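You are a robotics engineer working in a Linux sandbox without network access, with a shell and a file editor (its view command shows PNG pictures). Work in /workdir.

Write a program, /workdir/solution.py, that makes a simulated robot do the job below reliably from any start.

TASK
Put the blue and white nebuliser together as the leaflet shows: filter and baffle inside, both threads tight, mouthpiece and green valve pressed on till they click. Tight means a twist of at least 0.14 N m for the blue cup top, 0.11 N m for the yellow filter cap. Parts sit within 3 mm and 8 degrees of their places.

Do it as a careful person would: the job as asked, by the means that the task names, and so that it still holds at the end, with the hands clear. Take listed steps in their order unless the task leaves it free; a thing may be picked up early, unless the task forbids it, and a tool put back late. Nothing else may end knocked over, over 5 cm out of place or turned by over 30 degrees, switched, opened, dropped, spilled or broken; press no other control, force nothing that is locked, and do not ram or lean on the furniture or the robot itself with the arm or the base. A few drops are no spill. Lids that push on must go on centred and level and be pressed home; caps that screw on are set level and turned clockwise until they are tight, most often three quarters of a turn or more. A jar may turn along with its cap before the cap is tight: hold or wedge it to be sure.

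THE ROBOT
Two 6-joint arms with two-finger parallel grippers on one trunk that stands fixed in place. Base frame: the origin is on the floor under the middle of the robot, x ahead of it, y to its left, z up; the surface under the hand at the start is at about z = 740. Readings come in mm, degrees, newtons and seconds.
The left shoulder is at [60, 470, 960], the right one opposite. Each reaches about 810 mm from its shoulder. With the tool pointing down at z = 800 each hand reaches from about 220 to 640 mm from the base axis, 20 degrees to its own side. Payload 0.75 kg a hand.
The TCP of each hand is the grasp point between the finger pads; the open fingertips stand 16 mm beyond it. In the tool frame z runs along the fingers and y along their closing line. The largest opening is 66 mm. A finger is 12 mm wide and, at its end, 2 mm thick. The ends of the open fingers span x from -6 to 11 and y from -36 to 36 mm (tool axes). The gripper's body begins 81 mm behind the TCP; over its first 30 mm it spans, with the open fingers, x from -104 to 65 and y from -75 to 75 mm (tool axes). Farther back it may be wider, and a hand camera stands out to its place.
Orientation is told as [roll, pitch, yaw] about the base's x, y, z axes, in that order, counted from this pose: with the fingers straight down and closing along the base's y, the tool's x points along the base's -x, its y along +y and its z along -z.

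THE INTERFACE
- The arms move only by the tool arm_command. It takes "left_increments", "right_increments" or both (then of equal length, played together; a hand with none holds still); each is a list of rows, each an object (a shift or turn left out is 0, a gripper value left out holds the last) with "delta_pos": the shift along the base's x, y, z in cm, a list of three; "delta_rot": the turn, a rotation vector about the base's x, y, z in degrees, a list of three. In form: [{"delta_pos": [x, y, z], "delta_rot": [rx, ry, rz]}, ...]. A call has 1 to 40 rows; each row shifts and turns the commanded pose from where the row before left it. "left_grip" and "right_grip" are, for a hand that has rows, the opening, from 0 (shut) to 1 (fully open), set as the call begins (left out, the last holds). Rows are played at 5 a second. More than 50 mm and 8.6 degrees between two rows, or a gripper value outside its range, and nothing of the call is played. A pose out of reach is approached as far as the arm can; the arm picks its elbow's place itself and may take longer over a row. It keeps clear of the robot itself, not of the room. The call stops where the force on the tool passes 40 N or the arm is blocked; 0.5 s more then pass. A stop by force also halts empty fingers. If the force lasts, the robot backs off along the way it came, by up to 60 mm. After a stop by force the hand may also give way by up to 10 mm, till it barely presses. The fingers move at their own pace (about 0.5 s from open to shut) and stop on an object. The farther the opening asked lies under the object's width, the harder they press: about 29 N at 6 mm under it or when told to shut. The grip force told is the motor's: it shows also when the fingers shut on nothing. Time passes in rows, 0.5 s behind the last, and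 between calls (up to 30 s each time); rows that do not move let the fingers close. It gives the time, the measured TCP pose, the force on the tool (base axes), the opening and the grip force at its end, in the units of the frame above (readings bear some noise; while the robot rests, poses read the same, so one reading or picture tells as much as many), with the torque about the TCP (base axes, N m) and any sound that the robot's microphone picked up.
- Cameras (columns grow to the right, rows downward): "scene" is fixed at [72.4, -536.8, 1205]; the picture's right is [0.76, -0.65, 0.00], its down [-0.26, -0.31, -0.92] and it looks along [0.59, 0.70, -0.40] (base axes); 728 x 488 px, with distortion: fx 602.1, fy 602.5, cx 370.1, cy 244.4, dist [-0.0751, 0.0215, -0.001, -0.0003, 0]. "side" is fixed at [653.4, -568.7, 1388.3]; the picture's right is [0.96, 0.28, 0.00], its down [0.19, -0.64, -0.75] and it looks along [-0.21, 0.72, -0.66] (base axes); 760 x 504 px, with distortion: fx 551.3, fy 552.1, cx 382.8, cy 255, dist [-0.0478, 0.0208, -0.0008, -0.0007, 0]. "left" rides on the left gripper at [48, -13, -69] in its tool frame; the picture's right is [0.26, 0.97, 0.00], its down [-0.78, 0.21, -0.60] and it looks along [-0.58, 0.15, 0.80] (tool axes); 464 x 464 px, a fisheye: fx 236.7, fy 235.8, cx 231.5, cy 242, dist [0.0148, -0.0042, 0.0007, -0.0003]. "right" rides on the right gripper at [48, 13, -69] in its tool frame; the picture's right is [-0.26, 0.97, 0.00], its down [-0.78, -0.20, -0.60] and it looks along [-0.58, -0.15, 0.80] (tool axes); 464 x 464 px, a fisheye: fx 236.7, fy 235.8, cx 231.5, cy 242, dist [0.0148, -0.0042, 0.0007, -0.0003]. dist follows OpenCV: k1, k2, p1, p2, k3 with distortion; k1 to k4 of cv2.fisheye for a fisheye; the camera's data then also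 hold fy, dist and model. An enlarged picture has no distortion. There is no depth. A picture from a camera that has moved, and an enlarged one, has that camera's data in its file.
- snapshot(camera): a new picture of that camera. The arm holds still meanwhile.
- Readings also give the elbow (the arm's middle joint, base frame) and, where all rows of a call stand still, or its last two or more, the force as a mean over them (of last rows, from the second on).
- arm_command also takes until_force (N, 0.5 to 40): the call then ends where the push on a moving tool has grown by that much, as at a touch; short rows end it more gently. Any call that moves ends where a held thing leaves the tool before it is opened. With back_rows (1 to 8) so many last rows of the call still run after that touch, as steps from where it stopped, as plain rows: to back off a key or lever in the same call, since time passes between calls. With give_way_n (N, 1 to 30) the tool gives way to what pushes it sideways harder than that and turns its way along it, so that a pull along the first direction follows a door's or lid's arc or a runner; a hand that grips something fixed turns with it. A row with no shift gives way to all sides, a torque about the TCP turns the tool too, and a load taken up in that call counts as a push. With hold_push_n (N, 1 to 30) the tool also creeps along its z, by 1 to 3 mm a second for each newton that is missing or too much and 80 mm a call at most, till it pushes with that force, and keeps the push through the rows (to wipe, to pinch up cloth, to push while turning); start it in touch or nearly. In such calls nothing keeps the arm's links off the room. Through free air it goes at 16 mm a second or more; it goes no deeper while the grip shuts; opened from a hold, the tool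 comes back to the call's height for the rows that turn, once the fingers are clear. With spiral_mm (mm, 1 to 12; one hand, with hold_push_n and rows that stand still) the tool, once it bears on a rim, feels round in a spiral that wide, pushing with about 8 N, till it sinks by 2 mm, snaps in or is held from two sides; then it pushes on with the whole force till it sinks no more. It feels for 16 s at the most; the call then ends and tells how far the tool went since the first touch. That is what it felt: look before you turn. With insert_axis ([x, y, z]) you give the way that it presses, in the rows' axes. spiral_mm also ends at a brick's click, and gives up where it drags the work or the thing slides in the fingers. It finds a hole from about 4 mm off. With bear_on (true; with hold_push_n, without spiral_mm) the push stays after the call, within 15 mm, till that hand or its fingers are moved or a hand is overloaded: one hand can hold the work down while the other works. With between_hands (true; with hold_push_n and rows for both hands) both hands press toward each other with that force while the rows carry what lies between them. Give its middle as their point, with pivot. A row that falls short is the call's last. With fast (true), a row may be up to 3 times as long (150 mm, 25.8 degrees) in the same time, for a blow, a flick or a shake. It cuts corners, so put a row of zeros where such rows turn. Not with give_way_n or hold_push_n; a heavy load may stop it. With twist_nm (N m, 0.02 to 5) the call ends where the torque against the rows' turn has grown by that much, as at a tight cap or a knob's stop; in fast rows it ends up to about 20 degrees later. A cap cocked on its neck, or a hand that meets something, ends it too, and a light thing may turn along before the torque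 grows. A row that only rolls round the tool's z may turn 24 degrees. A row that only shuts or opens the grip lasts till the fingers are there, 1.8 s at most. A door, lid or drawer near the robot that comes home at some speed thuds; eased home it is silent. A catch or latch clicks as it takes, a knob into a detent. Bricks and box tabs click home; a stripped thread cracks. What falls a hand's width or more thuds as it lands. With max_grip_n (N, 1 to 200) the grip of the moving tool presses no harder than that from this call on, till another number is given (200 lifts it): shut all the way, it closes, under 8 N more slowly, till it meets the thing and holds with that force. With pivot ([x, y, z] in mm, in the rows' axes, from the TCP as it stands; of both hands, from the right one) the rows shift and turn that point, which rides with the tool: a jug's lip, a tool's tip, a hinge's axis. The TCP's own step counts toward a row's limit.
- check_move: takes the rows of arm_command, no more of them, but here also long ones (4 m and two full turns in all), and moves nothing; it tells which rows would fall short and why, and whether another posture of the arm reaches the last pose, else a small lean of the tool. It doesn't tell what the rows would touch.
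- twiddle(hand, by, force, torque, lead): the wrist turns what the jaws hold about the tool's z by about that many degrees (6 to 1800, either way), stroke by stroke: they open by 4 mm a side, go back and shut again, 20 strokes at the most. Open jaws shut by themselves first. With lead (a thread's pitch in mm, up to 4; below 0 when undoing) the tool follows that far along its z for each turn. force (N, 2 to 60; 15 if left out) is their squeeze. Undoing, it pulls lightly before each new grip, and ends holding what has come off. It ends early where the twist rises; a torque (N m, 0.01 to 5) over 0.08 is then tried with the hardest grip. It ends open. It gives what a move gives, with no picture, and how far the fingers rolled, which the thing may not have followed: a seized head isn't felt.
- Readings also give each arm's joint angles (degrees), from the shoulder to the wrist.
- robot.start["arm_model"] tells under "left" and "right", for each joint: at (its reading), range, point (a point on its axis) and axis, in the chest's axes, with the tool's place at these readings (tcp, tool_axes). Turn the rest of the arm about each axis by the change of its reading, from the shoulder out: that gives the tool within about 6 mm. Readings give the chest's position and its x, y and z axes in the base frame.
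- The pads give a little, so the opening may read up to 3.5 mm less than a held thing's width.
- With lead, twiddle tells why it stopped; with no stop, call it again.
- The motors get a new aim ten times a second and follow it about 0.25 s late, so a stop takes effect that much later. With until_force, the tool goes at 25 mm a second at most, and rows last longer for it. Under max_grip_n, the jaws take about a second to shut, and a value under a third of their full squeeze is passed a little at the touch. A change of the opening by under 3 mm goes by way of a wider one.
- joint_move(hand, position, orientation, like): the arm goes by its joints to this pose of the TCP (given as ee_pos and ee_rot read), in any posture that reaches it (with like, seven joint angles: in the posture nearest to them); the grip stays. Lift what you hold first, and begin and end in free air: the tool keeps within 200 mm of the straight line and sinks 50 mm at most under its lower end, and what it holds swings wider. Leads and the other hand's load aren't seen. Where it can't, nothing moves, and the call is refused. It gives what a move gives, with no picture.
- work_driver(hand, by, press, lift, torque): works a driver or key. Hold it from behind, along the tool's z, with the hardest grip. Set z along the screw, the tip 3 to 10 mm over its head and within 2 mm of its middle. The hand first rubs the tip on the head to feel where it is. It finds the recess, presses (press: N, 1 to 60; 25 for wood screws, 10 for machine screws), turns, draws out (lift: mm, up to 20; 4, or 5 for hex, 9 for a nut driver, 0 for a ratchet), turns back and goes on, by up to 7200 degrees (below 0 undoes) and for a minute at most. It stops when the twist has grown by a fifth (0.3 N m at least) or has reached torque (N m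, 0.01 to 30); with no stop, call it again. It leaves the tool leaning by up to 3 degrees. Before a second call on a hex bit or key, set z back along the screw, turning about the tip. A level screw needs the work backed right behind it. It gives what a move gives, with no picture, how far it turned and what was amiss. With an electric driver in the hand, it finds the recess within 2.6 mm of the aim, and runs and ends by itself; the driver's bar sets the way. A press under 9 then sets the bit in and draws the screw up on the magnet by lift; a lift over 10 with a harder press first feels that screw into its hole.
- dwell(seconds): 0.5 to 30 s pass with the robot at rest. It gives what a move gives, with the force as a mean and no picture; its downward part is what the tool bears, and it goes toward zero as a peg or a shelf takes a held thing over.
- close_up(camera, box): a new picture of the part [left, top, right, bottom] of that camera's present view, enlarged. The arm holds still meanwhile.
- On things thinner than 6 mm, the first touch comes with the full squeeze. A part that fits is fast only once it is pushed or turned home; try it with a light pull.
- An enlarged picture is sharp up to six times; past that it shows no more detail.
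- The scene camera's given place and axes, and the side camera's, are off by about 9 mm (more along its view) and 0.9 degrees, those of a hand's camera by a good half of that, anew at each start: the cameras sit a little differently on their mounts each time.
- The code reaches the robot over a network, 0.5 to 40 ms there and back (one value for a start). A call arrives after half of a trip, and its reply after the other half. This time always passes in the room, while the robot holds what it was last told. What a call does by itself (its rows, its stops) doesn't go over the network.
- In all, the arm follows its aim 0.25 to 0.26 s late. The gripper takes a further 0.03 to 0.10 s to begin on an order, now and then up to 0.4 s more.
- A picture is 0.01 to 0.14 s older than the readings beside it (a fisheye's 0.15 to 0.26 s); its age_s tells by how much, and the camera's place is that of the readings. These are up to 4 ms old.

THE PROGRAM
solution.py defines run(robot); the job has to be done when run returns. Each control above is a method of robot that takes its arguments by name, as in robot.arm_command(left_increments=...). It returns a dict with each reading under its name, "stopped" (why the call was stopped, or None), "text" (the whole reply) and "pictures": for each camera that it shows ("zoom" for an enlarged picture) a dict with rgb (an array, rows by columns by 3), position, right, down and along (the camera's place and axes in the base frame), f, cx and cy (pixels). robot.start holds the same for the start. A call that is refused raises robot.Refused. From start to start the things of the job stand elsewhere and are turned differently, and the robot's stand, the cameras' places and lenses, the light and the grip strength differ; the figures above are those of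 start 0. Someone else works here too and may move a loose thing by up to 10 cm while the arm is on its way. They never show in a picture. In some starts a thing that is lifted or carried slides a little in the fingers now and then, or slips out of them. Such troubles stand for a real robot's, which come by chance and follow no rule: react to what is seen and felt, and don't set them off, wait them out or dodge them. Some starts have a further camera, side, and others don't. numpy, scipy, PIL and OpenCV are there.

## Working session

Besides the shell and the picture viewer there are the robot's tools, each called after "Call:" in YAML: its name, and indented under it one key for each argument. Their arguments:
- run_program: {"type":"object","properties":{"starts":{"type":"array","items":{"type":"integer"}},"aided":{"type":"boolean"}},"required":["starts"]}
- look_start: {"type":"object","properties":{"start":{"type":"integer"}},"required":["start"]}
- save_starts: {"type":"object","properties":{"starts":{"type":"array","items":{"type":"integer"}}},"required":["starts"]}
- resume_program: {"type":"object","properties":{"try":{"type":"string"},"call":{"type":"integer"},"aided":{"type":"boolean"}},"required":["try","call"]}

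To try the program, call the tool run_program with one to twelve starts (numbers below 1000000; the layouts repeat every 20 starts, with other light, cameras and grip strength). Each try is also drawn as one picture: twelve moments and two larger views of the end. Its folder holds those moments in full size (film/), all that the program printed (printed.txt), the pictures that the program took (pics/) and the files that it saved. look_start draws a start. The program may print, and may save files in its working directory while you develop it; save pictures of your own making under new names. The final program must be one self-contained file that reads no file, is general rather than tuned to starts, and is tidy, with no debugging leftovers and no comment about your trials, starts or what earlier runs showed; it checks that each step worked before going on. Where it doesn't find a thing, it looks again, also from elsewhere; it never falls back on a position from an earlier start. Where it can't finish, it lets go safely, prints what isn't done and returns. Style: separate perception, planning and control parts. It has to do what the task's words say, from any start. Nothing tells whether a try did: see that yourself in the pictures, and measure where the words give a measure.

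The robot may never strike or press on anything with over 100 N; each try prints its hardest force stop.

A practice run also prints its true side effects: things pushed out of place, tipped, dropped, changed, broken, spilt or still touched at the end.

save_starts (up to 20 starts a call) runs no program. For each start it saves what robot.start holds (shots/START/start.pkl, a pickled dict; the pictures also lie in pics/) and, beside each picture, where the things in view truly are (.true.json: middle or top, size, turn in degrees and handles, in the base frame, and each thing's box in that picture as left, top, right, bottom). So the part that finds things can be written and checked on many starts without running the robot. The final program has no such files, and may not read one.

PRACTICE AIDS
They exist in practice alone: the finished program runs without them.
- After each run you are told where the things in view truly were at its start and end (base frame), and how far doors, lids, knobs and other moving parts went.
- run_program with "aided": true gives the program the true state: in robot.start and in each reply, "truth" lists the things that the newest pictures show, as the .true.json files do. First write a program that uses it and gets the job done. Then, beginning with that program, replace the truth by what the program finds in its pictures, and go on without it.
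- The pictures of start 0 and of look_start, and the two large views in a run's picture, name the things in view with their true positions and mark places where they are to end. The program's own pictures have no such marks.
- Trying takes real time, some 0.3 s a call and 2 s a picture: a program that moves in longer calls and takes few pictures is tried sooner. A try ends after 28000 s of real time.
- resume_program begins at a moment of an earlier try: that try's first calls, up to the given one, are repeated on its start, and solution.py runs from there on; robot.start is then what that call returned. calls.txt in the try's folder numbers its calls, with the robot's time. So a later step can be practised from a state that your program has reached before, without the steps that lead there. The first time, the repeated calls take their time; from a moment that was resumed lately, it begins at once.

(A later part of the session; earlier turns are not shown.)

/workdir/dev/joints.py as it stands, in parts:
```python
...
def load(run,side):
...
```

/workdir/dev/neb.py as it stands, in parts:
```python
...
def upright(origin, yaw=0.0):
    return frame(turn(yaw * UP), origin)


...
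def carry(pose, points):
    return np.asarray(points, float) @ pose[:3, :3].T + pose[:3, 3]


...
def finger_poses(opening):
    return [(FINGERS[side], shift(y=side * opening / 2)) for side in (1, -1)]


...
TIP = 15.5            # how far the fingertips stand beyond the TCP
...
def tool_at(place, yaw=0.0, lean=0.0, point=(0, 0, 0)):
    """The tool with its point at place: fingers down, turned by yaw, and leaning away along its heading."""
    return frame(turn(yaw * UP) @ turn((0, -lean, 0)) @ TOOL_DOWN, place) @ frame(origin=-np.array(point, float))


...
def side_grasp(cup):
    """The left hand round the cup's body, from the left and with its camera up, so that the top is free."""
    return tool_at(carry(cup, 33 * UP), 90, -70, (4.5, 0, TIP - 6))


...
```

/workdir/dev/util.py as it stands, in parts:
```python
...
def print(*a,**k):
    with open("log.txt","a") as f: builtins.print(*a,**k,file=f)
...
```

View /tmp/m.jpg

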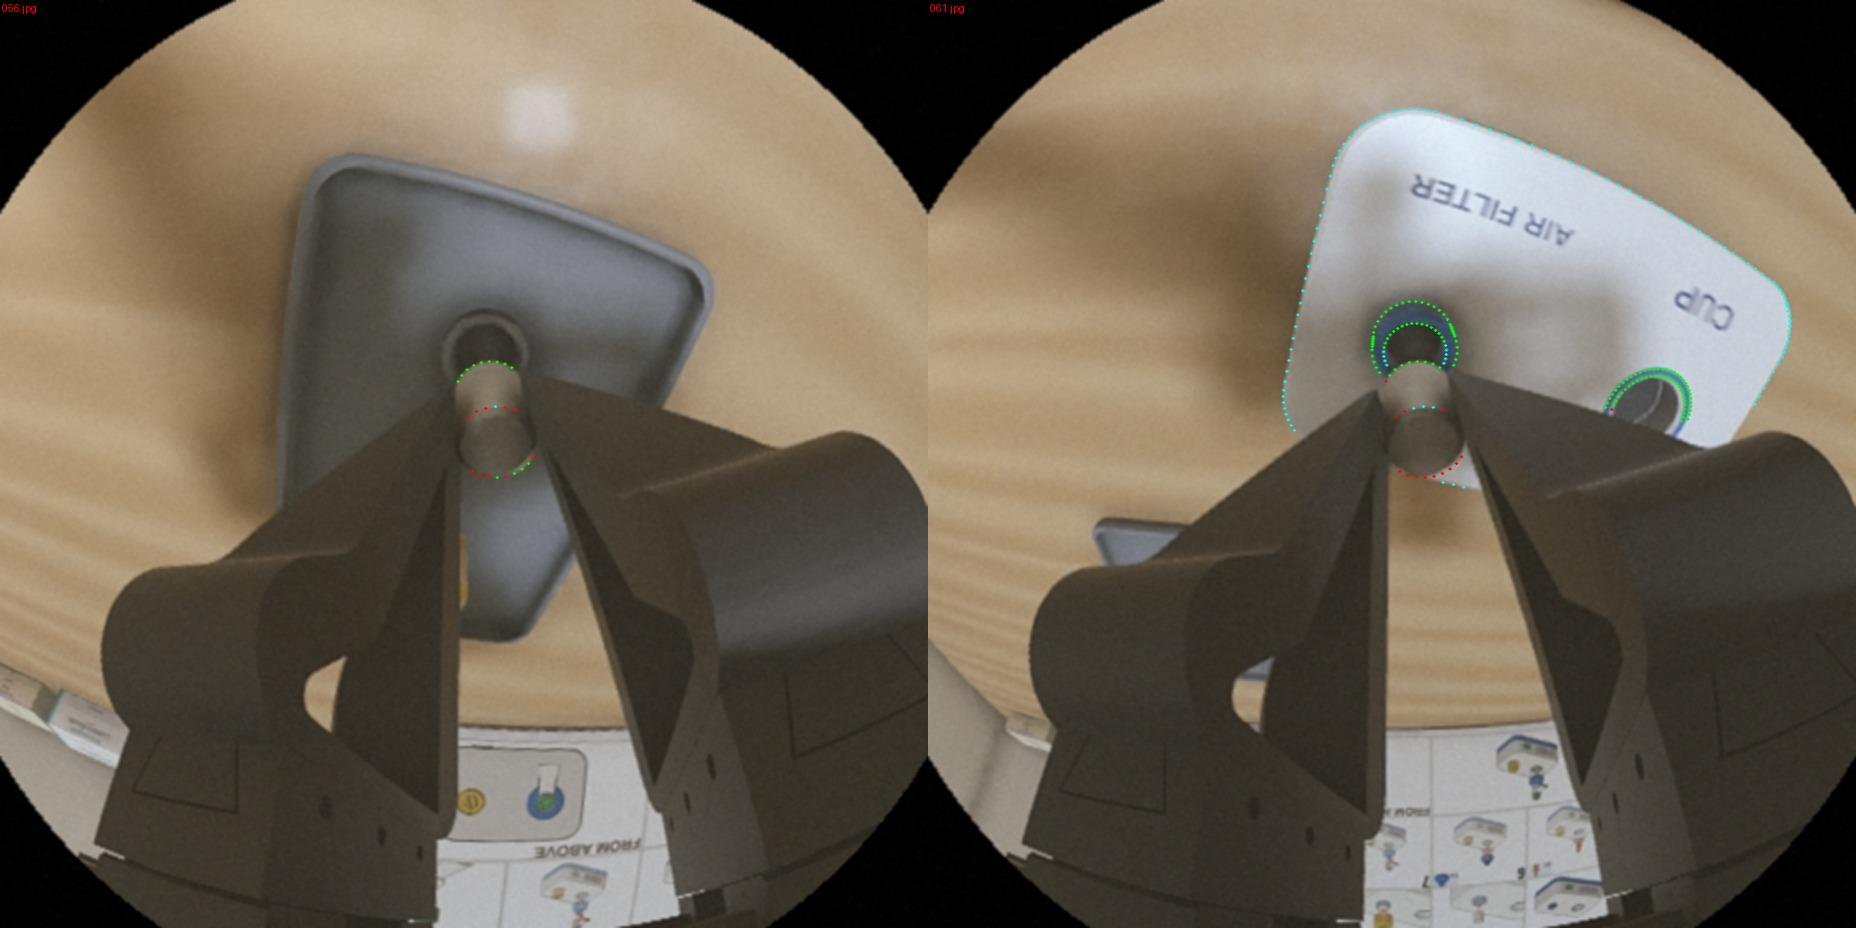

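```bash
cd /workdir; for s in 033_start0 033_start2 033_start5 033_start6 026_start7; do echo == $s; grep -B2 -A1 twiddle runs/$s/log.txt | grep '#' | cut -c1-250 | head -7; done; ls runs/033_start1 runs/033_start1/film; python3 - <<'E'
import pickle
L=pickle.load(open('/workdir/runs/033_start1/log.pkl','rb'))
for i in (126,127,128):
    print(L[i][2]['text'][:1200].split('truth')[0]); 
E
```

```text
== 033_start0
  #119 153.9 r 1 [306.0, -84.1, 833.2] [4.3, 2.8, 14.3] F [2.6, 1.9, 0.4] T [-0.08, 0.05, -0.03] w 53.6 0.0  
  #120 223.0 r twiddle [297.9, -71.8, 827.4] [-2.7, 4.0, -88.5] F [-0.3, -0.5, 0.1] T [-0.08, 0.07, 0.01] w 0.0 22.9 {'hand': 'right', 'by': 900, 'lead': 2.0, 'torque': 0.25} ['fingers rolled: 729.0', 'strokes: 7', 'stopped: the grip shut on nothing'
  #121 225.0 r twiddle [297.9, -71.8, 827.2] [-2.7, 4.0, -88.4] F [-0.4, 0.0, 1.1] T [-0.03, 0.05, 0.01] w 0.0 23.3 {'hand': 'right', 'by': 900, 'lead': 2.0, 'torque': 0.25} ['fingers rolled: 0.0', 'strokes: 0', 'stopped: the jaws are shut, and hold 
  #122 227.1 r twiddle [297.9, -71.8, 827.1] [-2.7, 4.0, -88.4] F [-0.4, 0.4, 1.2] T [-0.03, 0.1, 0.01] w 0.0 22.6 {'hand': 'right', 'by': 900, 'lead': 2.0, 'torque': 0.25} ['fingers rolled: 0.0', 'strokes: 0', 'stopped: the jaws are shut, and hold n
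  #123 229.1 r twiddle [297.9, -71.8, 826.9] [-2.7, 4.0, -88.4] F [-0.6, -0.5, 2.2] T [-0.03, 0.03, 0.02] w 0.0 22.8 {'hand': 'right', 'by': 900, 'lead': 2.0, 'torque': 0.25} ['fingers rolled: 0.0', 'strokes: 0', 'stopped: the jaws are shut, and hold
  #124 231.1 r twiddle [297.7, -71.7, 826.7] [-2.7, 4.0, -88.4] F [0.3, -0.2, 0.4] T [-0.03, 0.04, 0.01] w 0.0 22.3 {'hand': 'right', 'by': 900, 'lead': 2.0, 'torque': 0.25} ['fingers rolled: 0.0', 'strokes: 0', 'stopped: the jaws are shut, and hold 
  #125 232.0 r 1 [297.8, -71.8, 826.6] [-2.7, 4.0, -88.4] F [-0.5, -0.8, 0.5] T [-0.02, 0.01, -0.03] w 47.7 0.0 {'right_grip': 0.73} 
== 033_start2
  #122 158.9 r 1 [309.8, -83.8, 830.8] [0.9, 1.8, 21.7] F [0.3, 1.2, 0.1] T [0.05, -0.02, -0.02] w 53.9 0.1  
  #123 246.6 r twiddle [307.0, -85.0, 828.5] [1.0, -0.4, 56.7] F [-1.0, -0.6, -0.2] T [0.02, 0.01, 0.01] w 65.8 0.1 {'hand': 'right', 'by': 900, 'lead': 2.0, 'torque': 0.25} ['fingers rolled: 733.0', 'strokes: 8', 'stopped: the twist at the wrist ros
  #124 247.5 r 1 [306.5, -84.8, 828.5] [1.1, -0.3, 57.2] F [-1.0, -0.3, -0.7] T [0.05, -0.05, 0.01] w 47.9 0.1 {'right_grip': 0.73} 
  #247 417.3 l 1 [328.7, 5.6, 861.3] [0.9, 0.3, -17.2] F [-0.1, -0.1, 3.7] T [0.0, 0.05, -0.01] w 42.3 28.8  
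  #248 452.7 l twiddle [329.5, 6.1, 855.9] [-1.2, -0.4, 163.7] F [-2.5, 4.7, 0.0] T [-0.08, -0.04, 0.02] w 65.8 0.2 {'hand': 'left', 'by': 540, 'lead': 2.0, 'torque': 0.25} ['fingers rolled: 540.0', 'strokes: 4']
  #249 453.5 l 1 [330.2, 6.5, 856.0] [-1.4, -0.3, 163.7] F [-1.4, 2.8, -0.3] T [-0.06, -0.02, -0.02] w 60.9 0.0 {'left_grip': 0.92} 
== 033_start5
  #118 150.1 r 1 [310.1, -79.0, 829.4] [1.2, 1.9, 18.2] F [1.2, 1.0, -0.6] T [0.0, 0.02, 0.02] w 53.8 0.2  
  #119 234.5 r twiddle [311.4, -77.4, 825.5] [-1.7, 0.8, -83.2] F [-1.0, -0.9, 0.5] T [0.05, -0.03, -0.01] w 66.0 0.1 {'hand': 'right', 'by': 900, 'lead': 2.0, 'torque': 0.25} ['fingers rolled: 884.0', 'strokes: 7']
  #120 289.7 r twiddle [320.3, -77.7, 836.7] [1.2, 0.5, 23.8] F [-0.9, -1.5, 0.1] T [0.05, -0.05, -0.01] w 0.0 21.6 {'hand': 'right', 'by': 900, 'lead': 2.0, 'torque': 0.25} ['fingers rolled: 57.0', 'strokes: 3', 'stopped: the grip shut on nothing']
  #121 291.7 r twiddle [320.4, -77.7, 836.6] [1.2, 0.5, 23.7] F [-0.5, -2.1, 0.4] T [0.07, -0.06, -0.01] w 0.0 21.9 {'hand': 'right', 'by': 900, 'lead': 2.0, 'torque': 0.25} ['fingers rolled: 0.0', 'strokes: 0', 'stopped: the jaws are shut, and hold 
  #122 293.7 r twiddle [320.4, -77.7, 836.5] [1.2, 0.5, 23.7] F [-0.6, -0.8, -0.3] T [0.02, -0.03, 0.0] w 0.0 21.8 {'hand': 'right', 'by': 900, 'lead': 2.0, 'torque': 0.25} ['fingers rolled: 0.0', 'strokes: 0', 'stopped: the jaws are shut, and hold n
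  #123 295.8 r twiddle [320.5, -77.7, 836.5] [1.2, 0.5, 23.7] F [-1.7, -0.8, -0.3] T [0.05, -0.02, 0.0] w 0.0 22.0 {'hand': 'right', 'by': 900, 'lead': 2.0, 'torque': 0.25} ['fingers rolled: 0.0', 'strokes: 0', 'stopped: the jaws are shut, and hold n
  #124 296.7 r 1 [321.3, -78.1, 836.2] [1.0, 0.4, 23.7] F [-0.4, 0.4, 0.7] T [-0.03, 0.05, -0.04] w 48.5 0.1 {'right_grip': 0.73} 
== 033_start6
  #119 154.7 r 1 [349.3, -79.6, 827.6] [0.2, 0.5, 18.6] F [0.2, 0.6, -0.1] T [-0.03, 0.02, -0.05] w 53.8 0.0  
  #120 229.4 r twiddle [339.6, -87.2, 818.0] [-1.0, 1.0, -102.4] F [-0.1, 3.1, 1.9] T [-0.1, -0.01, 0.01] w 65.8 0.0 {'hand': 'right', 'by': 900, 'lead': 2.0, 'torque': 0.25} ['fingers rolled: 840.0', 'strokes: 6']
  #121 276.7 r twiddle [344.5, -84.9, 818.8] [1.1, 0.5, 39.3] F [0.9, 0.8, -0.3] T [-0.05, 0.02, -0.02] w 66.0 0.1 {'hand': 'right', 'by': 900, 'lead': 2.0, 'torque': 0.25} ['fingers rolled: 29.0', 'strokes: 2', 'stopped: the twist at the wrist rose 
  #122 277.6 r 1 [344.4, -84.9, 818.8] [1.2, 0.5, 39.6] F [-1.0, -0.7, -0.3] T [0.05, -0.08, 0.02] w 48.1 0.0 {'right_grip': 0.73} 
== 026_start7
  #120 160.5 r 7 [297.5, -91.3, 828.3] [-1.2, 2.2, 19.7] F [0.0, 1.1, 1.8] T [-0.09, 0.06, -0.01] w 53.6 0.0  
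  #121 236.5 r twiddle [295.7, -91.6, 823.0] [-1.9, 3.2, 33.6] F [-0.1, -0.8, 0.5] T [0.11, -0.01, 0.02] w 66.0 0.0 {'hand': 'right', 'by': 900, 'lead': 2.0, 'torque': 0.25} ['fingers rolled: 766.0', 'strokes: 8', 'stopped: the twist at the wrist ros
  #122 239.0 r 10 [294.5, -92.7, 864.1] [-2.1, 3.5, 33.6] F [0.8, 0.6, -1.8] T [0.11, -0.02, 0.0] w 66.0 0.0  
  #239 402.8 l 1 [306.9, -5.3, 870.6] [0.4, -2.8, -23.9] F [0.5, 0.1, 1.4] T [0.05, -0.04, 0.0] w 43.7 32.9  
  #240 444.4 l twiddle [309.1, -7.2, 876.6] [1.1, -3.4, -41.4] F [-0.8, 0.0, -0.2] T [-0.08, -0.01, -0.06] w 23.9 14.1 {'hand': 'left', 'by': 720, 'lead': 2.0, 'torque': 0.25} ['fingers rolled: 370.0', 'strokes: 3', 'stopped: the grip shut on nothing
  #241 447.6 l 13 [307.1, -5.7, 933.3] [1.5, -2.7, -41.3] F [0.3, -1.4, -2.7] T [-0.07, -0.11, -0.01] w 23.6 32.0  
runs/033_start1:
calls.txt
ck_cap.pkl
ck_fetched.pkl
ck_filter.pkl
film
film.png
log.pkl
log.txt
ov
pics
printed.txt
solution.py

runs/033_start1/film:
00_0s.png
01_16s.png
02_27s.png
03_46s.png
04_61s.png
05_79s.png
06_90s.png
07_108s.png
08_123s.png
09_147s.png
10_163s.png
11_307s.png
t: 165.5
left_ee_pos: [272.8, 305.6, 967.8]
left_ee_rot: [3.1, -1.9, -3.8]
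left_wrist_force: [0.1, 0.0, -0.1]
left_torque: [-0.02, 0.02, 0.0]
left_gripper_width: 66.0
left_grip_force: 0.0
left_joint angles: [40.4, -13.8, 0.0, 122.9, -3.8, 71.3, 37.9]
left_elbow: [50.0, 478.8, 1266.0]
right_ee_pos: [392.7, -59.2, 826.9]
right_ee_rot: [-3.7, 0.4, 21.5]
right_wrist_force: [0.8, 1.5, -1.6]
right_torque: [-0.11, 0.01, -0.02]
right_gripper_width: 53.7
right_grip_force: 0.0
right_joint angles: [52.1, 45.1, 0.0, 65.0, -3.2, 72.1, 31.6]
right_elbow: [216.1, -269.0, 1130.0]
right joints allow a turn about the tool's z of: [140.0, -200.0]
chest position: [-0.1, 0.1, 960.0]
chest axes: [[1.0, 0.0, 0.0], [0.0, 1.0, 0.0], [0.0, 0.0, 1.0]]
t: 242.7
left_ee_pos: [272.8, 305.6, 968.0]
left_ee_rot: [3.1, -1.9, -3.8]
left_wrist_force: [-0.5, 0.7, -0.1]
left_mean force: [-0.03, 0.15, -0.2]
left_torque: [0.02, 0.0, 0.02]
left_gripper_width: 66.0
left_grip_force: 0.0
left_joint angles: [40.4, -13.8, 0.0, 122.9, -3.8, 71.3, 37.9]
left_elbow: [50.0, 478.8, 1266.0]
right_ee_pos: [390.5, -58.8, 817.1]
right_ee_rot: [0.4, -3.7, -95.0]
right_wrist_force: [1.7, 4.0, 0.3]
right_mean force: [1.62, 3.64, 1.58]
right_torque: [-0.07, 0.01, 0.0]
right_gripper_width: 66.0
right_grip_force: 0.0
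right_joint angles: [52.1, 46.2, 0.0, 65.0, -2.5, 71.8, 147.8]
right_elbow: [217.9, -267.0, 1125.0]
chest position: [-0.1, 0.1, 960.0]
chest axes: [[1.0, 0.0, 0.0], [0.0, 1.0, 0.0], [0.0, 0.0, 1.0]]
fingers rolled: 601.0
strokes: 7
t: 295.6
left_ee_pos: [272.8, 305.6, 968.0]
left_ee_rot: [3.1, -1.9, -3.8]
left_wrist_force: [0.0, -0.6, -0.7]
left_mean force: [-0.01, 0.09, -0.2]
left_torque: [0.03, -0.02, 0.04]
left_gripper_width: 66.0
left_grip_force: 0.1
left_joint angles: [40.4, -13.8, 0.0, 122.9, -3.8, 71.3, 37.9]
left_elbow: [50.0, 478.8, 1266.0]
right_ee_pos: [411.5, -78.9, 819.5]
right_ee_rot: [-4.0, 0.5, 20.1]
right_wrist_force: [-0.4, -2.0, 0.5]
right_mean force: [-1.02, -1.37, 0.3]
right_torque: [0.01, -0.09, 0.0]
right_gripper_width: 0.0
right_grip_force: 4.9
right_joint angles: [49.3, 45.3, 0.0, 66.3, -3.5, 70.9, 30.3]
right_elbow: [226.0, -276.9, 1128.9]
chest position: [-0.1, 0.1, 960.0]
chest axes: [[1.0, 0.0, 0.0], [0.0, 1.0, 0.0], [0.0, 0.0, 1.0]]
fingers rolled: 307.0
strokes: 3
stopped: the grip shut on nothing
```

```bash
cd /workdir
sed -n '/CHECKPOINT baffle/,/CHECKPOINT toptight/p' runs/033_start2/log.txt | grep -v 'settle\|sink' | cut -c1-190 | sed -n '38,150p'
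```

```text
LOOK #235 left ('compressor',) 0.5s err [-0.2  0.2 -0.6 -0.3 -1.1 -2.7  0.4 -1.3 -1.6 -0.1 -0.  -0.1  0.   0.   0. ]
     +compressor sh 0.44 sc 0.93 [316.8 -33.  740. ] yaw -104.9  TRUE [309. -33. 740.] yaw -105.0 tilt 0
     +cap        sh 1.00 sc 0.87 [311.7 -83.8 800.9] yaw -8.5 in compressor [50.4  8.1 60.9] tilt [ 0.3 -0. ] TRUE [304. -83. 802.] yaw -96.0 tilt 0
     +cup        sh 0.50 sc 0.49 [334.3   1.4 786.5] yaw 9.9 in compressor [-37.8   8.   46.5] tilt [ 0.4 -0.3] TRUE [327.   1. 786.] yaw -75.0 tilt 0
     +top        sh 0.80 sc 0.75 [334.5  -1.6 871.7] yaw 7.3 in left [ 1.6  0.1 19.4] tilt [-0.8  0.4] TRUE [327.  -1. 873.] yaw -65.0 tilt 1
  #236 405.9 l 7 [329.5, 5.1, 887.5] [0.9, 0.3, -17.0] F [0.1, -1.2, 1.1] T [0.07, 0.06, -0.01] w 42.3 28.8  
  #237 407.8 l 7 [329.1, 5.6, 886.2] [1.2, 0.5, -17.1] F [0.0, -0.6, 0.8] T [0.06, 0.06, 0.02] w 42.3 28.3  
        top [ 0.4  0.3 79.5] tilt [0.4 0.1] ([327.0, 1.0, 887.0], [867.0, 908.0], -65.0, 1)
  #238 408.7 l 2 [329.3, 4.9, 883.3] [1.1, 0.4, -17.2] F [0.7, -0.9, 0.4] T [0.06, 0.01, -0.01] w 42.3 28.7  
  #239 409.6 l 2 [329.3, 5.2, 879.9] [1.1, 0.5, -17.2] F [-0.3, -0.1, 0.4] T [0.01, 0.03, 0.01] w 42.3 29.1  
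  #240 410.6 l 2 [329.2, 5.3, 876.9] [1.1, 0.4, -17.2] F [0.6, -0.6, 0.7] T [0.1, 0.02, 0.02] w 42.3 28.9  
  #241 411.5 l 2 [329.3, 5.0, 873.7] [1.0, 0.4, -17.2] F [1.3, -0.2, 1.6] T [0.06, 0.0, 0.01] w 42.3 28.7  
  #242 412.4 l 2 [328.9, 5.4, 869.6] [1.1, 0.4, -17.2] F [1.0, -1.7, 0.5] T [0.09, 0.02, 0.0] w 42.3 28.9  
  #243 413.4 l 2 [328.6, 5.7, 864.8] [1.1, 0.4, -17.2] F [1.2, -0.4, 1.0] T [0.08, 0.03, -0.02] w 42.3 28.8  
  #244 414.3 l 2 [328.8, 5.7, 861.3] [1.0, 0.4, -17.2] F [1.3, -1.6, 6.1] T [0.17, 0.12, -0.02] w 42.3 28.5  
  #245 415.2 l 2 [328.9, 5.4, 861.2] [1.0, 0.3, -17.2] F [0.4, 1.8, 11.1] T [0.38, 0.28, 0.01] w 42.3 28.8  
  #246 416.6 l 4 [328.8, 5.7, 861.0] [0.9, 0.3, -17.2] F [0.3, -0.7, 15.0] T [0.06, 0.15, 0.02] w 42.3 28.7  
         press 7 [ -0.3  -0.  -25.2  -0.3  -0.1  -0.1] [ 0.3 -0.7 15. ]
       sunk top [-0.   0.1 54.3] tilt [0.4 0.5] ([326.0, 1.0, 862.0], [842.0, 883.0], -65.0, 1)
  #247 417.3 l 1 [328.7, 5.6, 861.3] [0.9, 0.3, -17.2] F [-0.1, -0.1, 3.7] T [0.0, 0.05, -0.01] w 42.3 28.8  
  #248 452.7 l twiddle [329.5, 6.1, 855.9] [-1.2, -0.4, 163.7] F [-2.5, 4.7, 0.0] T [-0.08, -0.04, 0.02] w 65.8 0.2 {'hand': 'left', 'by': 540, 'lead': 2.0, 'torque': 0.25} ['fingers rolled:
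  #249 453.5 l 1 [330.2, 6.5, 856.0] [-1.4, -0.3, 163.7] F [-1.4, 2.8, -0.3] T [-0.06, -0.02, -0.02] w 60.9 0.0 {'left_grip': 0.92} 
  #250 456.6 l 13 [329.4, 7.5, 908.8] [-2.0, -0.9, 163.5] F [-0.6, -0.2, -2.4] T [-0.04, -0.04, 0.0] w 60.9 0.1  
  #251 457.4 l joint_move [329.5, 7.3, 909.2] [-2.0, -0.9, 163.5] F [0.3, -0.4, -2.2] T [-0.03, -0.03, -0.01] w 60.9 0.1 {'hand': 'left', 'position': [330.2250207228779, 2.570890137979106, 9
  #252 458.1 l 1 [329.5, 6.3, 913.2] [-2.0, -0.7, 163.5] F [-0.6, 1.9, -1.6] T [-0.06, -0.02, 0.02] w 60.9 0.1  
LOOK #253 left () 0.4s err [-0.2  0.3 -0.6 -0.3 -0.8 -2.7  0.5 -1.3 -1.7 -0.6 -0.2  0.1  0.3 -0.2  0. ]
     +compressor sh 0.65 sc 0.82 [317.1 -33.  740. ] yaw -105.0  TRUE [309. -33. 740.] yaw -105.0 tilt 0
     +cap        sh 1.00 sc 0.86 [311.9 -83.8 800.9] yaw -8.6 in compressor [50.4  8.1 60.9] tilt [ 0.3 -0. ] TRUE [304. -83. 802.] yaw -96.0 tilt 0
     +cup        sh 0.16 sc 0.70 [334.8   1.4 786.4] yaw 9.8 in compressor [-37.8   8.2  46.4] tilt [ 0.3 -0.4] TRUE [327.   2. 786.] yaw -169.0 tilt 0
     +top        sh 1.00 sc 0.81 [334.5   2.  839.3] yaw -172.1 in cup [ 0.2  0.8 52.8] tilt [-0.1  0.8] TRUE [327.   2. 842.] yaw 117.0 tilt 0
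CHECKPOINT top 253
  #254 460.7 l 8 [330.5, 113.4, 954.1] [-1.0, 0.2, 163.5] F [3.5, -4.5, 0.9] T [0.06, 0.08, 0.04] w 60.9 0.1  
  #255 469.3 l 40 [327.9, 128.0, 914.6] [-54.0, 27.7, 25.6] F [-0.1, -0.6, 0.9] T [0.07, -0.03, 0.03] w 65.8 0.1 {'left_grip': 1.0} 
  #256 472.2 l 12 [326.5, 133.6, 905.7] [10.3, 70.2, 99.6] F [-2.7, 1.3, 1.2] T [0.08, -0.01, 0.06] w 65.8 0.0 {'left_grip': 1.0} 
  #257 474.4 l 8 [330.1, 87.9, 849.2] [8.8, 70.7, 98.8] F [-1.9, 2.3, 1.0] T [-0.03, -0.01, -0.06] w 65.8 0.1  
  #258 475.1 l 1 [330.2, 87.8, 849.0] [8.8, 70.7, 98.8] F [-1.3, 1.7, 1.1] T [-0.04, 0.02, -0.05] w 65.8 0.1  
LOOK #259 left () 0.3s err [-0.2  0.3 -0.6 -0.3 -0.8 -2.7  0.5 -1.5 -1.7 -0.4 -0.   0.3  0.   0.  -0. ]
     +compressor sh 0.54 sc 0.90 [317.1 -32.6 740. ] yaw -105.1  TRUE [309. -33. 740.] yaw -105.0 tilt 0
     -cup        sh 0.26 sc 0.11 [334.8   1.8 786.7] yaw 9.8 in compressor [-37.8   8.1  46.7] tilt [ 0.4 -0.3] TRUE [327.   2. 786.] yaw -169.0 tilt 0
     +top        sh 1.00 sc 0.90 [334.8   2.1 840.7] yaw -172.1 in cup [ 0.5  0.5 54.1] tilt [0.2 0.5] TRUE [327.   2. 842.] yaw 117.0 tilt 0
  #260 477.1 l 6 [330.5, 47.2, 835.0] [9.0, 70.1, 99.0] F [-2.0, 2.3, 1.1] T [-0.08, -0.04, -0.08] w 65.8 0.1  
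  #261 477.9 l 1 [330.4, 46.8, 835.1] [9.1, 70.1, 99.1] F [-1.2, 1.7, 1.9] T [-0.04, 0.02, -0.07] w 65.8 0.0  
LOOK #262 left () 0.4s err [-0.2  0.3 -0.6 -0.4 -0.8 -2.7  0.4 -1.5 -1.8 -0.2  0.1  0.3  0.   0.  -0. ]
     +compressor sh 0.47 sc 0.88 [317.2 -32.5 740. ] yaw -105.2  TRUE [309. -33. 740.] yaw -105.0 tilt 0
     -cup        sh 0.28 sc 0.08 [334.9   1.9 786.7] yaw 9.6 in compressor [-37.8   8.1  46.7] tilt [ 0.4 -0.3] TRUE [327.   2. 786.] yaw -169.0 tilt 0
     +top        sh 1.00 sc 0.87 [334.9   2.2 840.9] yaw -172.3 in cup [ 0.5  0.5 54.2] tilt [0.2 0.5] TRUE [327.   2. 842.] yaw 117.0 tilt 0
  #263 480.5 l 8 [330.0, 14.0, 821.4] [9.4, 70.0, 99.6] F [-1.1, 2.3, 1.3] T [0.08, -0.02, -0.04] w 65.8 0.0  
  #264 481.2 l 1 [329.9, 13.7, 821.7] [9.6, 70.1, 99.8] F [0.5, -1.7, -1.3] T [0.04, -0.01, -0.03] w 65.8 0.0  
  #265 482.1 l 1 [330.3, 13.8, 822.0] [9.5, 70.2, 99.7] F [0.9, -0.5, -0.1] T [0.01, 0.0, 0.03] w 39.2 33.5 {'left_grip': 0.0} 
  #266 487.3 r 23 [327.6, -133.0, 963.1] [3.3, 0.5, 114.1] F [-2.1, -2.2, -0.7] T [0.09, -0.03, 0.01] w 47.9 0.0  
  #267 489.6 r 9 [328.1, -3.8, 942.1] [2.4, -0.8, 114.9] F [-2.8, -3.8, -0.7] T [0.1, 0.0, 0.0] w 65.8 0.0 {'right_grip': 1.0} 
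  #268 490.4 r 1 [327.9, -3.6, 942.2] [2.4, -0.8, 114.8] F [-2.3, -5.1, -1.8] T [0.07, 0.03, -0.01] w 65.8 0.0  
LOOK #269 right ('top',) 0.5s err [ 0.3  0.2  0.1 -1.6 -1.8  3.2 -0.1  0.8  0.6 -0.3  0.1  0.1 -0.1 -0.2 -0.1]
     +compressor sh 0.57 sc 0.83 [316.1 -32.9 740. ] yaw -105.4  TRUE [309. -33. 740.] yaw -105.0 tilt 0
     +cap        sh 1.00 sc 0.83 [310.6 -83.7 800.9] yaw -8.9 in compressor [50.4  8.1 60.9] tilt [ 0.3 -0.1] TRUE [304. -83. 802.] yaw -96.0 tilt 0
     -cup        sh 0.13 sc 0.43 [333.9   1.4 786.7] yaw 9.7 in compressor [-37.8   8.1  46.7] tilt [ 0.4 -0.4] TRUE [327.   2. 787.] yaw -169.0 tilt 0
     +top        sh 1.00 sc 0.78 [333.9   1.8 841. ] yaw -172.1 in cup [ 0.5  0.6 54.2] tilt [0.1 0.5] TRUE [327.   2. 843.] yaw 117.0 tilt 0
     -mouthpiece sh 0.32 sc 0.35 [598.8 245.9 745.6] yaw -86.8  TRUE [594.  245.9 744. ] yaw -87.0 tilt 0
     +valve      sh 0.97 sc 0.81 [551.5 197.6 744. ] yaw -0.0  TRUE [544. 198. 744.] yaw -87.0 tilt 0
  #270 492.4 r 5 [329.9, -0.3, 907.8] [1.9, -0.1, 114.9] F [0.0, 0.0, 1.3] T [-0.05, 0.06, 0.02] w 65.8 0.0 {'right_grip': 1.0} 
  #271 493.1 r 1 [329.9, -0.3, 907.6] [1.9, -0.1, 114.9] F [0.4, -0.1, 0.8] T [-0.13, 0.03, 0.01] w 65.8 0.2  
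LOOK #272 right ('top',) 0.4s err [ 0.3  0.3  0.1 -1.5 -1.9  3.2 -0.1  0.8  1.1 -0.  -0.   0.3 -0.1 -0.1 -0. ]
     +compressor sh 0.49 sc 0.84 [316.2 -32.9 740. ] yaw -105.4  TRUE [309. -33. 740.] yaw -105.0 tilt 0
     +cap        sh 1.00 sc 0.83 [310.7 -83.6 800.9] yaw -8.9 in compressor [50.4  8.2 60.9] tilt [ 0.4 -0.1] TRUE [304. -83. 802.] yaw -96.0 tilt 0
     -cup        sh 0.12 sc 0.47 [334.    1.4 786.8] yaw 9.9 in compressor [-37.8   8.1  46.8] tilt [ 0.3 -0.4] TRUE [327.   2. 787.] yaw -169.0 tilt 0
     +top        sh 1.00 sc 0.75 [333.9   1.9 841.2] yaw -171.9 in cup [ 0.5  0.6 54.4] tilt [0.1 0.6] TRUE [327.   2. 843.] yaw 117.0 tilt 0
     -mouthpiece sh 0.18 sc 0.14 [598.8 245.9 745.6] yaw -86.8  TRUE [594.  245.9 744. ] yaw -87.0 tilt 0
     +valve      sh 0.57 sc 0.81 [551.4 197.4 743.9] yaw -0.0  TRUE [544. 198. 744.] yaw -87.0 tilt 0
  #273 495.9 r 9 [328.8, -0.8, 870.0] [1.8, -0.2, 114.4] F [0.6, 0.8, 1.3] T [-0.12, 0.02, 0.02] w 65.8 0.0  
  #274 497.8 r 7 [327.7, -1.5, 862.4] [2.3, -0.4, 114.3] F [0.0, 0.3, 1.7] T [-0.03, 0.03, 0.0] w 65.8 0.1  
  #275 499.8 r 7 [328.3, -1.6, 862.4] [2.1, -0.4, 114.3] F [-1.3, -1.9, 0.3] T [0.07, -0.06, 0.0] w 65.8 0.0  
  #276 501.7 r 7 [328.2, -1.2, 864.4] [2.1, -0.2, 114.2] F [0.6, 0.7, 0.0] T [-0.07, 0.08, 0.0] w 65.8 0.0  
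  #277 503.6 r 7 [329.1, -0.9, 863.9] [2.1, -0.5, 114.2] F [-0.7, 0.7, 0.7] T [-0.09, 0.03, -0.02] w 65.8 0.2  
  #278 504.4 r 1 [329.2, -1.3, 864.1] [2.2, -0.4, 114.2] F [-2.1, -2.9, -0.3] T [0.09, -0.01, -0.04] w 65.8 0.1  
  #279 505.8 r 1 [328.5, -0.8, 864.0] [2.3, -0.6, 114.2] F [1.0, 3.3, 1.6] T [-0.15, 0.08, -0.02] w 43.8 32.9 {'right_grip': 0.0} 
  #280 512.4 r 30 [329.0, -1.2, 864.5] [1.8, 1.1, 69.6] F [-2.3, -2.1, -0.1] T [0.17, -0.01, 0.06] w 43.8 33.3 {'twist_nm': 0.25} 
  #281 513.3 r 1 [328.6, -0.3, 864.8] [2.1, 0.9, 69.4] F [1.0, 2.1, -0.4] T [-0.14, 0.03, 0.02] w 55.6 0.0 {'right_grip': 0.85} 
  #282 515.0 r 6 [329.0, -0.4, 864.5] [2.0, -0.7, 113.6] F [2.3, 3.2, 1.2] T [-0.06, 0.08, -0.02] w 55.6 0.1  
  #283 516.5 r 1 [328.4, -0.4, 864.3] [2.0, -0.7, 113.8] F [-0.4, -0.8, -0.5] T [0.15, 0.0, -0.08] w 43.0 33.0 {'right_grip': 0.0} 
  #284 523.0 r 30 [329.4, -1.0, 864.5] [1.8, 0.9, 70.0] F [0.7, 0.7, -0.2] T [-0.01, -0.16, 0.05] w 43.0 32.6 {'twist_nm': 0.25} 
  #285 523.9 r 1 [329.2, -1.4, 862.0] [1.8, 0.9, 69.2] F [2.0, 4.1, -1.0] T [-0.1, 0.08, -0.01] w 56.0 0.1 {'right_grip': 0.85} 
  #286 525.6 r 6 [328.6, -1.0, 865.4] [2.2, -0.7, 113.9] F [0.7, -0.1, 1.0] T [-0.07, 0.06, 0.0] w 56.0 0.0  
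  #287 527.1 r 1 [328.5, -0.7, 865.4] [2.1, -0.7, 114.0] F [-0.5, -0.8, 1.2] T [0.1, 0.06, -0.03] w 43.8 32.6 {'right_grip': 0.0} 
  #288 533.7 r 30 [329.3, -1.2, 865.1] [1.8, 0.9, 69.5] F [2.5, 3.5, 0.4] T [0.0, 0.02, 0.02] w 43.8 33.4 {'twist_nm': 0.25} 
  #289 534.9 r 1 [328.3, -1.4, 861.4] [2.0, 0.8, 69.2] F [2.4, 4.2, -1.4] T [-0.06, 0.05, 0.03] w 55.6 0.0 {'right_grip': 0.85} 
  #290 536.6 r 6 [326.9, -2.2, 862.8] [2.5, -0.8, 114.0] F [-1.4, -0.2, -0.8] T [0.06, -0.01, -0.03] w 55.6 0.1  
  #291 538.0 r 1 [327.9, -2.2, 862.9] [2.4, -0.8, 114.0] F [-0.2, 3.4, 0.2] T [-0.09, 0.06, 0.01] w 42.7 32.9 {'right_grip': 0.0} 
  #292 544.6 r 30 [329.1, -1.8, 862.6] [2.1, 0.7, 69.5] F [1.9, 2.3, 1.1] T [0.01, 0.16, 0.02] w 42.7 32.7 {'twist_nm': 0.25} 
  #293 545.5 r 1 [329.2, -1.6, 862.6] [2.1, 0.7, 69.0] F [2.5, 3.0, -0.1] T [-0.08, 0.03, 0.01] w 55.6 0.1 {'right_grip': 0.85} 
  #294 547.2 r 6 [328.6, -1.4, 865.0] [2.2, -1.1, 114.0] F [-0.4, -0.8, -0.2] T [0.0, -0.06, 0.0] w 55.6 0.2  
  #295 548.7 r 1 [328.4, -1.4, 865.1] [2.2, -1.1, 114.1] F [1.8, 1.4, 1.6] T [-0.17, 0.18, 0.01] w 43.8 33.0 {'right_grip': 0.0} 
  #296 555.2 r 30 [329.4, -1.1, 864.6] [1.9, 0.5, 69.4] F [-1.6, -3.3, -0.1] T [0.13, -0.01, 0.04] w 43.8 33.0 {'twist_nm': 0.25} 
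  #297 556.1 r 1 [329.4, -1.4, 864.7] [1.8, 0.6, 69.4] F [-2.0, -2.1, 0.1] T [0.13, -0.03, -0.01] w 55.6 0.0 {'right_grip': 0.85} 
  #298 557.9 r 6 [327.8, -0.4, 865.0] [2.0, -1.4, 114.1] F [1.2, 2.2, 0.5] T [0.0, -0.04, -0.02] w 55.6 0.0  
  #299 559.3 r 1 [327.9, -0.5, 865.2] [2.0, -1.3, 114.2] F [-0.6, 0.2, 0.4] T [0.09, 0.01, -0.01] w 43.0 33.3 {'right_grip': 0.0} 
  #300 565.9 r 30 [329.4, -0.8, 865.0] [1.9, 0.4, 69.7] F [-0.1, 0.6, -0.2] T [0.03, -0.13, 0.1] w 43.0 33.0 {'twist_nm': 0.25} 
  #301 567.1 r 1 [329.6, -0.9, 865.1] [1.8, 0.4, 69.3] F [-0.5, 0.4, -0.6] T [0.02, 0.0, 0.0] w 56.0 0.1 {'right_grip': 0.85} 
  #302 569.0 r 6 [327.4, -0.5, 864.2] [2.0, -1.4, 113.9] F [-0.1, 1.0, -0.4] T [0.06, 0.01, -0.02] w 56.0 0.1  
  #303 570.5 r 1 [327.5, -0.6, 864.3] [1.9, -1.3, 114.1] F [0.5, 0.3, 0.2] T [0.05, 0.0, -0.04] w 43.8 32.7 {'right_grip': 0.0} 
  #304 577.0 r 30 [329.5, -0.9, 864.1] [1.9, 0.3, 70.0] F [1.1, 1.2, 0.4] T [0.02, -0.16, 0.06] w 43.8 32.6 {'twist_nm': 0.25} 
  #305 578.0 r 1 [329.7, -1.1, 864.2] [1.8, 0.3, 69.0] F [1.7, 0.4, -0.3] T [0.01, 0.02, -0.02] w 55.6 0.1 {'right_grip': 0.85} 
  #306 579.7 r 6 [327.3, -1.2, 863.5] [2.1, -1.3, 114.0] F [-1.8, -1.8, -1.2] T [0.1, -0.03, 0.0] w 55.6 0.0  
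  #307 581.1 r 1 [327.5, -1.3, 863.8] [2.1, -1.3, 114.0] F [-0.6, -2.7, -0.3] T [0.14, -0.07, 0.0] w 43.0 32.2 {'right_grip': 0.0} 
  #308 587.7 r 30 [329.4, -1.2, 863.5] [1.8, 0.2, 69.4] F [-0.5, -1.8, -0.3] T [0.13, -0.02, 0.02] w 43.0 32.5 {'twist_nm': 0.25} 
  #309 588.6 r 1 [329.0, -0.7, 863.5] [2.0, 0.1, 69.3] F [0.8, 1.1, 0.2] T [0.11, 0.0, 0.01] w 56.0 0.1 {'right_grip': 0.85} 
  #310 590.3 r 6 [327.9, -0.6, 867.0] [2.1, -1.6, 114.0] F [-1.4, -3.2, -0.9] T [0.07, -0.05, 0.02] w 56.0 0.1  
  #311 591.8 r 1 [327.9, -0.6, 867.0] [2.1, -1.5, 114.0] F [0.5, 0.8, 0.1] T [-0.1, 0.08, -0.03] w 43.8 32.7 {'right_grip': 0.0} 
  #312 598.3 r 30 [328.7, -0.9, 865.4] [1.9, -0.1, 69.6] F [1.7, 1.4, 0.9] T [-0.01, 0.03, 0.04] w 43.8 33.2 {'twist_nm': 0.25} 
  #313 599.2 r 1 [329.0, -1.0, 865.5] [1.8, -0.1, 69.2] F [1.0, 1.5, -1.1] T [-0.02, 0.01, -0.01] w 55.6 0.0 {'right_grip': 0.85} 
  #314 601.0 r 6 [327.7, -0.6, 869.1] [1.9, -1.8, 114.2] F [-1.8, -3.5, -0.2] T [0.06, -0.09, 0.03] w 55.6 0.1  
  #315 602.4 r 1 [327.8, -0.2, 869.2] [1.8, -1.9, 114.2] F [-0.4, 1.2, 1.2] T [-0.08, 0.16, 0.0] w 43.0 33.0 {'right_grip': 0.0} 
  #316 611.8 r 30 [329.2, 0.2, 867.8] [1.7, -0.6, 70.9] F [2.2, 0.9, 3.6] T [-0.12, 0.12, 0.27] w 43.0 33.0 {'twist_nm': 0.25} 
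  #317 612.7 r 1 [328.7, -0.2, 867.8] [1.8, -0.4, 69.6] F [-0.9, -1.1, 0.0] T [0.1, -0.07, 0.01] w 56.0 0.0 {'right_grip': 0.85} 
```

```bash
cd /workdir; cat > /tmp/clear.py <<'E'
import sys; sys.path.insert(0,'/workdir/dev')
from neb import *
from scipy.spatial import cKDTree
def box(x,y,z,n=4):
    g=[np.linspace(a,b,max(2,int(abs(b-a)/n)+1)) for a,b in (x,y,z)]
    return np.array(np.meshgrid(*g)).reshape(3,-1).T
def hand(op,sign):
    P={}
    P['fing']=np.concatenate([carry(p,h) for s,p in finger_poses(op) for h in s.hulls])
    P['knuckle']=np.concatenate([carry(p,box((-26,36),(5*k,45*k),(-70,-50))) for (s,p),k in zip(finger_poses(op),(1,-1))])
    P['rail']=box((-30,30),(-75,75),(-110,-70))
    P['cam']=box((35,72),(-13*sign-20,-13*sign+20),(-100,-58))
    P['box']=box((-104,0),(-45,45),(-150,-95))
    return P
cup=upright((0,0,786))
L=side_grasp(cup); HL={k:carry(L,v) for k,v in hand(40,1).items()}
for yaw in range(-10,200,15):
    R=tool_at((0,0,786+52+4),yaw,0,(0.8,0,TIP)); best=[]
    for k,v in hand(60,-1).items():
        T=cKDTree(carry(R,v))
        for kl,vl in HL.items(): best.append((round(T.query(vl)[0].min(),1),k,kl))
    print(yaw,sorted(best)[:3])
E
python3 /tmp/clear.py; sed -n '/#316 /,/CHECKPOINT toptight/p' runs/033_start2/log.txt | grep -v 'settle\|sink' | cut -c1-190 | head -24
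```

```text
-10 [(np.float64(0.4), 'knuckle', 'cam'), (np.float64(1.0), 'fing', 'cam'), (np.float64(8.0), 'rail', 'cam')]
5 [(np.float64(0.4), 'knuckle', 'cam'), (np.float64(0.7), 'fing', 'cam'), (np.float64(7.8), 'fing', 'knuckle')]
20 [(np.float64(0.5), 'fing', 'cam'), (np.float64(1.1), 'knuckle', 'cam'), (np.float64(6.1), 'fing', 'fing')]
35 [(np.float64(0.5), 'knuckle', 'cam'), (np.float64(0.6), 'fing', 'cam'), (np.float64(6.7), 'fing', 'fing')]
50 [(np.float64(2.9), 'knuckle', 'cam'), (np.float64(4.3), 'fing', 'cam'), (np.float64(6.5), 'fing', 'fing')]
65 [(np.float64(8.4), 'fing', 'fing'), (np.float64(13.6), 'knuckle', 'cam'), (np.float64(14.4), 'fing', 'cam')]
80 [(np.float64(13.2), 'fing', 'fing'), (np.float64(21.0), 'knuckle', 'cam'), (np.float64(22.1), 'fing', 'cam')]
95 [(np.float64(10.8), 'knuckle', 'cam'), (np.float64(12.2), 'fing', 'cam'), (np.float64(13.7), 'fing', 'fing')]
110 [(np.float64(2.7), 'knuckle', 'cam'), (np.float64(3.2), 'fing', 'cam'), (np.float64(9.4), 'fing', 'fing')]
125 [(np.float64(0.4), 'knuckle', 'cam'), (np.float64(1.5), 'fing', 'cam'), (np.float64(6.5), 'fing', 'fing')]
140 [(np.float64(0.5), 'knuckle', 'cam'), (np.float64(1.0), 'fing', 'cam'), (np.float64(6.7), 'fing', 'fing')]
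155 [(np.float64(0.3), 'fing', 'cam'), (np.float64(0.3), 'knuckle', 'cam'), (np.float64(5.7), 'fing', 'fing')]
170 [(np.float64(0.5), 'knuckle', 'cam'), (np.float64(0.6), 'fing', 'cam'), (np.float64(5.6), 'fing', 'knuckle')]
185 [(np.float64(0.2), 'knuckle', 'cam'), (np.float64(0.8), 'fing', 'cam'), (np.float64(8.2), 'rail', 'cam')]
  #316 611.8 r 30 [329.2, 0.2, 867.8] [1.7, -0.6, 70.9] F [2.2, 0.9, 3.6] T [-0.12, 0.12, 0.27] w 43.0 33.0 {'twist_nm': 0.25} 
  #317 612.7 r 1 [328.7, -0.2, 867.8] [1.8, -0.4, 69.6] F [-0.9, -1.1, 0.0] T [0.1, -0.07, 0.01] w 56.0 0.0 {'right_grip': 0.85} 
  #318 614.4 r 6 [328.7, -0.4, 869.7] [1.7, -2.1, 114.0] F [0.9, -0.2, -0.7] T [-0.07, 0.06, 0.0] w 56.0 0.1  
  #319 615.8 r 1 [328.5, -0.4, 869.9] [1.9, -2.0, 114.1] F [-1.9, -3.4, 0.4] T [0.04, -0.09, -0.01] w 43.4 33.0 {'right_grip': 0.0} 
  #320 618.6 r 30 [328.0, -0.2, 869.3] [1.9, -1.8, 107.7] F [-0.1, 0.6, -0.3] T [-0.08, 0.1, 0.0] w 43.4 32.7 {'twist_nm': 0.25} ['stopped in row 8 (right hand): the torque grew by the amoun
  #321 619.8 r 3 [327.1, -0.6, 869.4] [2.0, -1.6, 107.1] F [-1.5, -3.1, -1.5] T [0.15, -0.26, 0.38] w 43.4 32.7  
      twist [ 0.1 -0.3  0.4]
  #322 620.5 r 1 [327.1, -0.6, 869.3] [2.0, -1.6, 107.3] F [1.0, 0.3, -0.1] T [-0.07, 0.06, -0.07] w 43.4 32.6  
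  #323 621.4 r 1 [327.4, -0.5, 869.3] [1.9, -1.6, 107.3] F [0.5, 0.8, 0.5] T [-0.03, 0.03, 0.02] w 60.2 0.1 {'right_grip': 0.91} 
  #324 624.2 r 11 [326.5, -2.5, 936.0] [2.3, -1.3, 107.8] F [1.0, 1.1, -1.1] T [0.07, -0.04, -0.03] w 60.2 0.0  
  #325 626.5 r 9 [327.0, -128.0, 940.2] [1.5, -2.2, 107.9] F [2.5, 3.2, 0.3] T [-0.06, 0.06, 0.01] w 60.2 0.1  
  #326 627.3 r joint_move [326.9, -128.2, 940.0] [1.5, -2.2, 107.7] F [1.5, 2.8, 0.9] T [-0.08, 0.01, -0.01] w 60.2 0.1 {'hand': 'right', 'position': [327.59230567431376, -127.37876522468122
  #327 632.1 r 21 [261.9, -292.4, 966.1] [0.6, 1.4, 2.0] F [2.4, 1.9, 0.3] T [0.06, -0.01, 0.0] w 60.2 0.0  
  #328 633.0 l 1 [330.2, 13.5, 825.3] [8.3, 70.4, 98.2] F [0.5, 0.5, 0.6] T [0.07, -0.02, 0.01] w 66.1 0.2 {'left_grip': 1.0} 
  #329 635.2 l 8 [332.1, 59.2, 846.1] [6.9, 71.1, 96.4] F [2.5, -1.4, -2.3] T [0.04, 0.02, 0.05] w 66.1 0.1  
  #330 635.9 l 1 [331.6, 59.7, 846.0] [7.1, 71.1, 96.6] F [1.9, -0.6, -2.3] T [0.06, -0.01, 0.04] w 66.1 0.0  
LOOK #331 left () 0.4s err [-0.1  0.2 -0.6 -0.4 -0.8 -2.7  0.4 -1.  -2.2  0.1  0.1 -0.1  0.  -0.  -0. ]
     +compressor sh 0.50 sc 0.90 [316.3 -32.9 740. ] yaw -105.4  TRUE [310. -33. 740.] yaw -105.0 tilt 0
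     -cup        sh 0.27 sc 0.06 [334.2   1.3 786.5] yaw 9.9 in compressor [-37.7   8.1  46.5] tilt [ 0.2 -0.3] TRUE [328.   2. 786.] yaw -166.0 tilt 0
     +top        sh 1.00 sc 0.85 [334.2   1.6 837.4] yaw 9.9 in cup [ 0.4  0.4 50.9] tilt [0.3 0.5] TRUE [328.   2. 838.] yaw 25.0 tilt 0
  #332 638.5 l 8 [329.8, 129.9, 926.8] [7.5, 71.0, 97.0] F [1.8, -2.8, -2.4] T [0.05, 0.0, 0.1] w 66.1 0.0  
  #333 644.1 l 25 [389.5, 174.2, 922.5] [1.1, 2.2, 2.6] F [-1.7, 2.9, -0.1] T [0.03, 0.09, 0.03] w 66.1 0.0  
CHECKPOINT toptight 333
```

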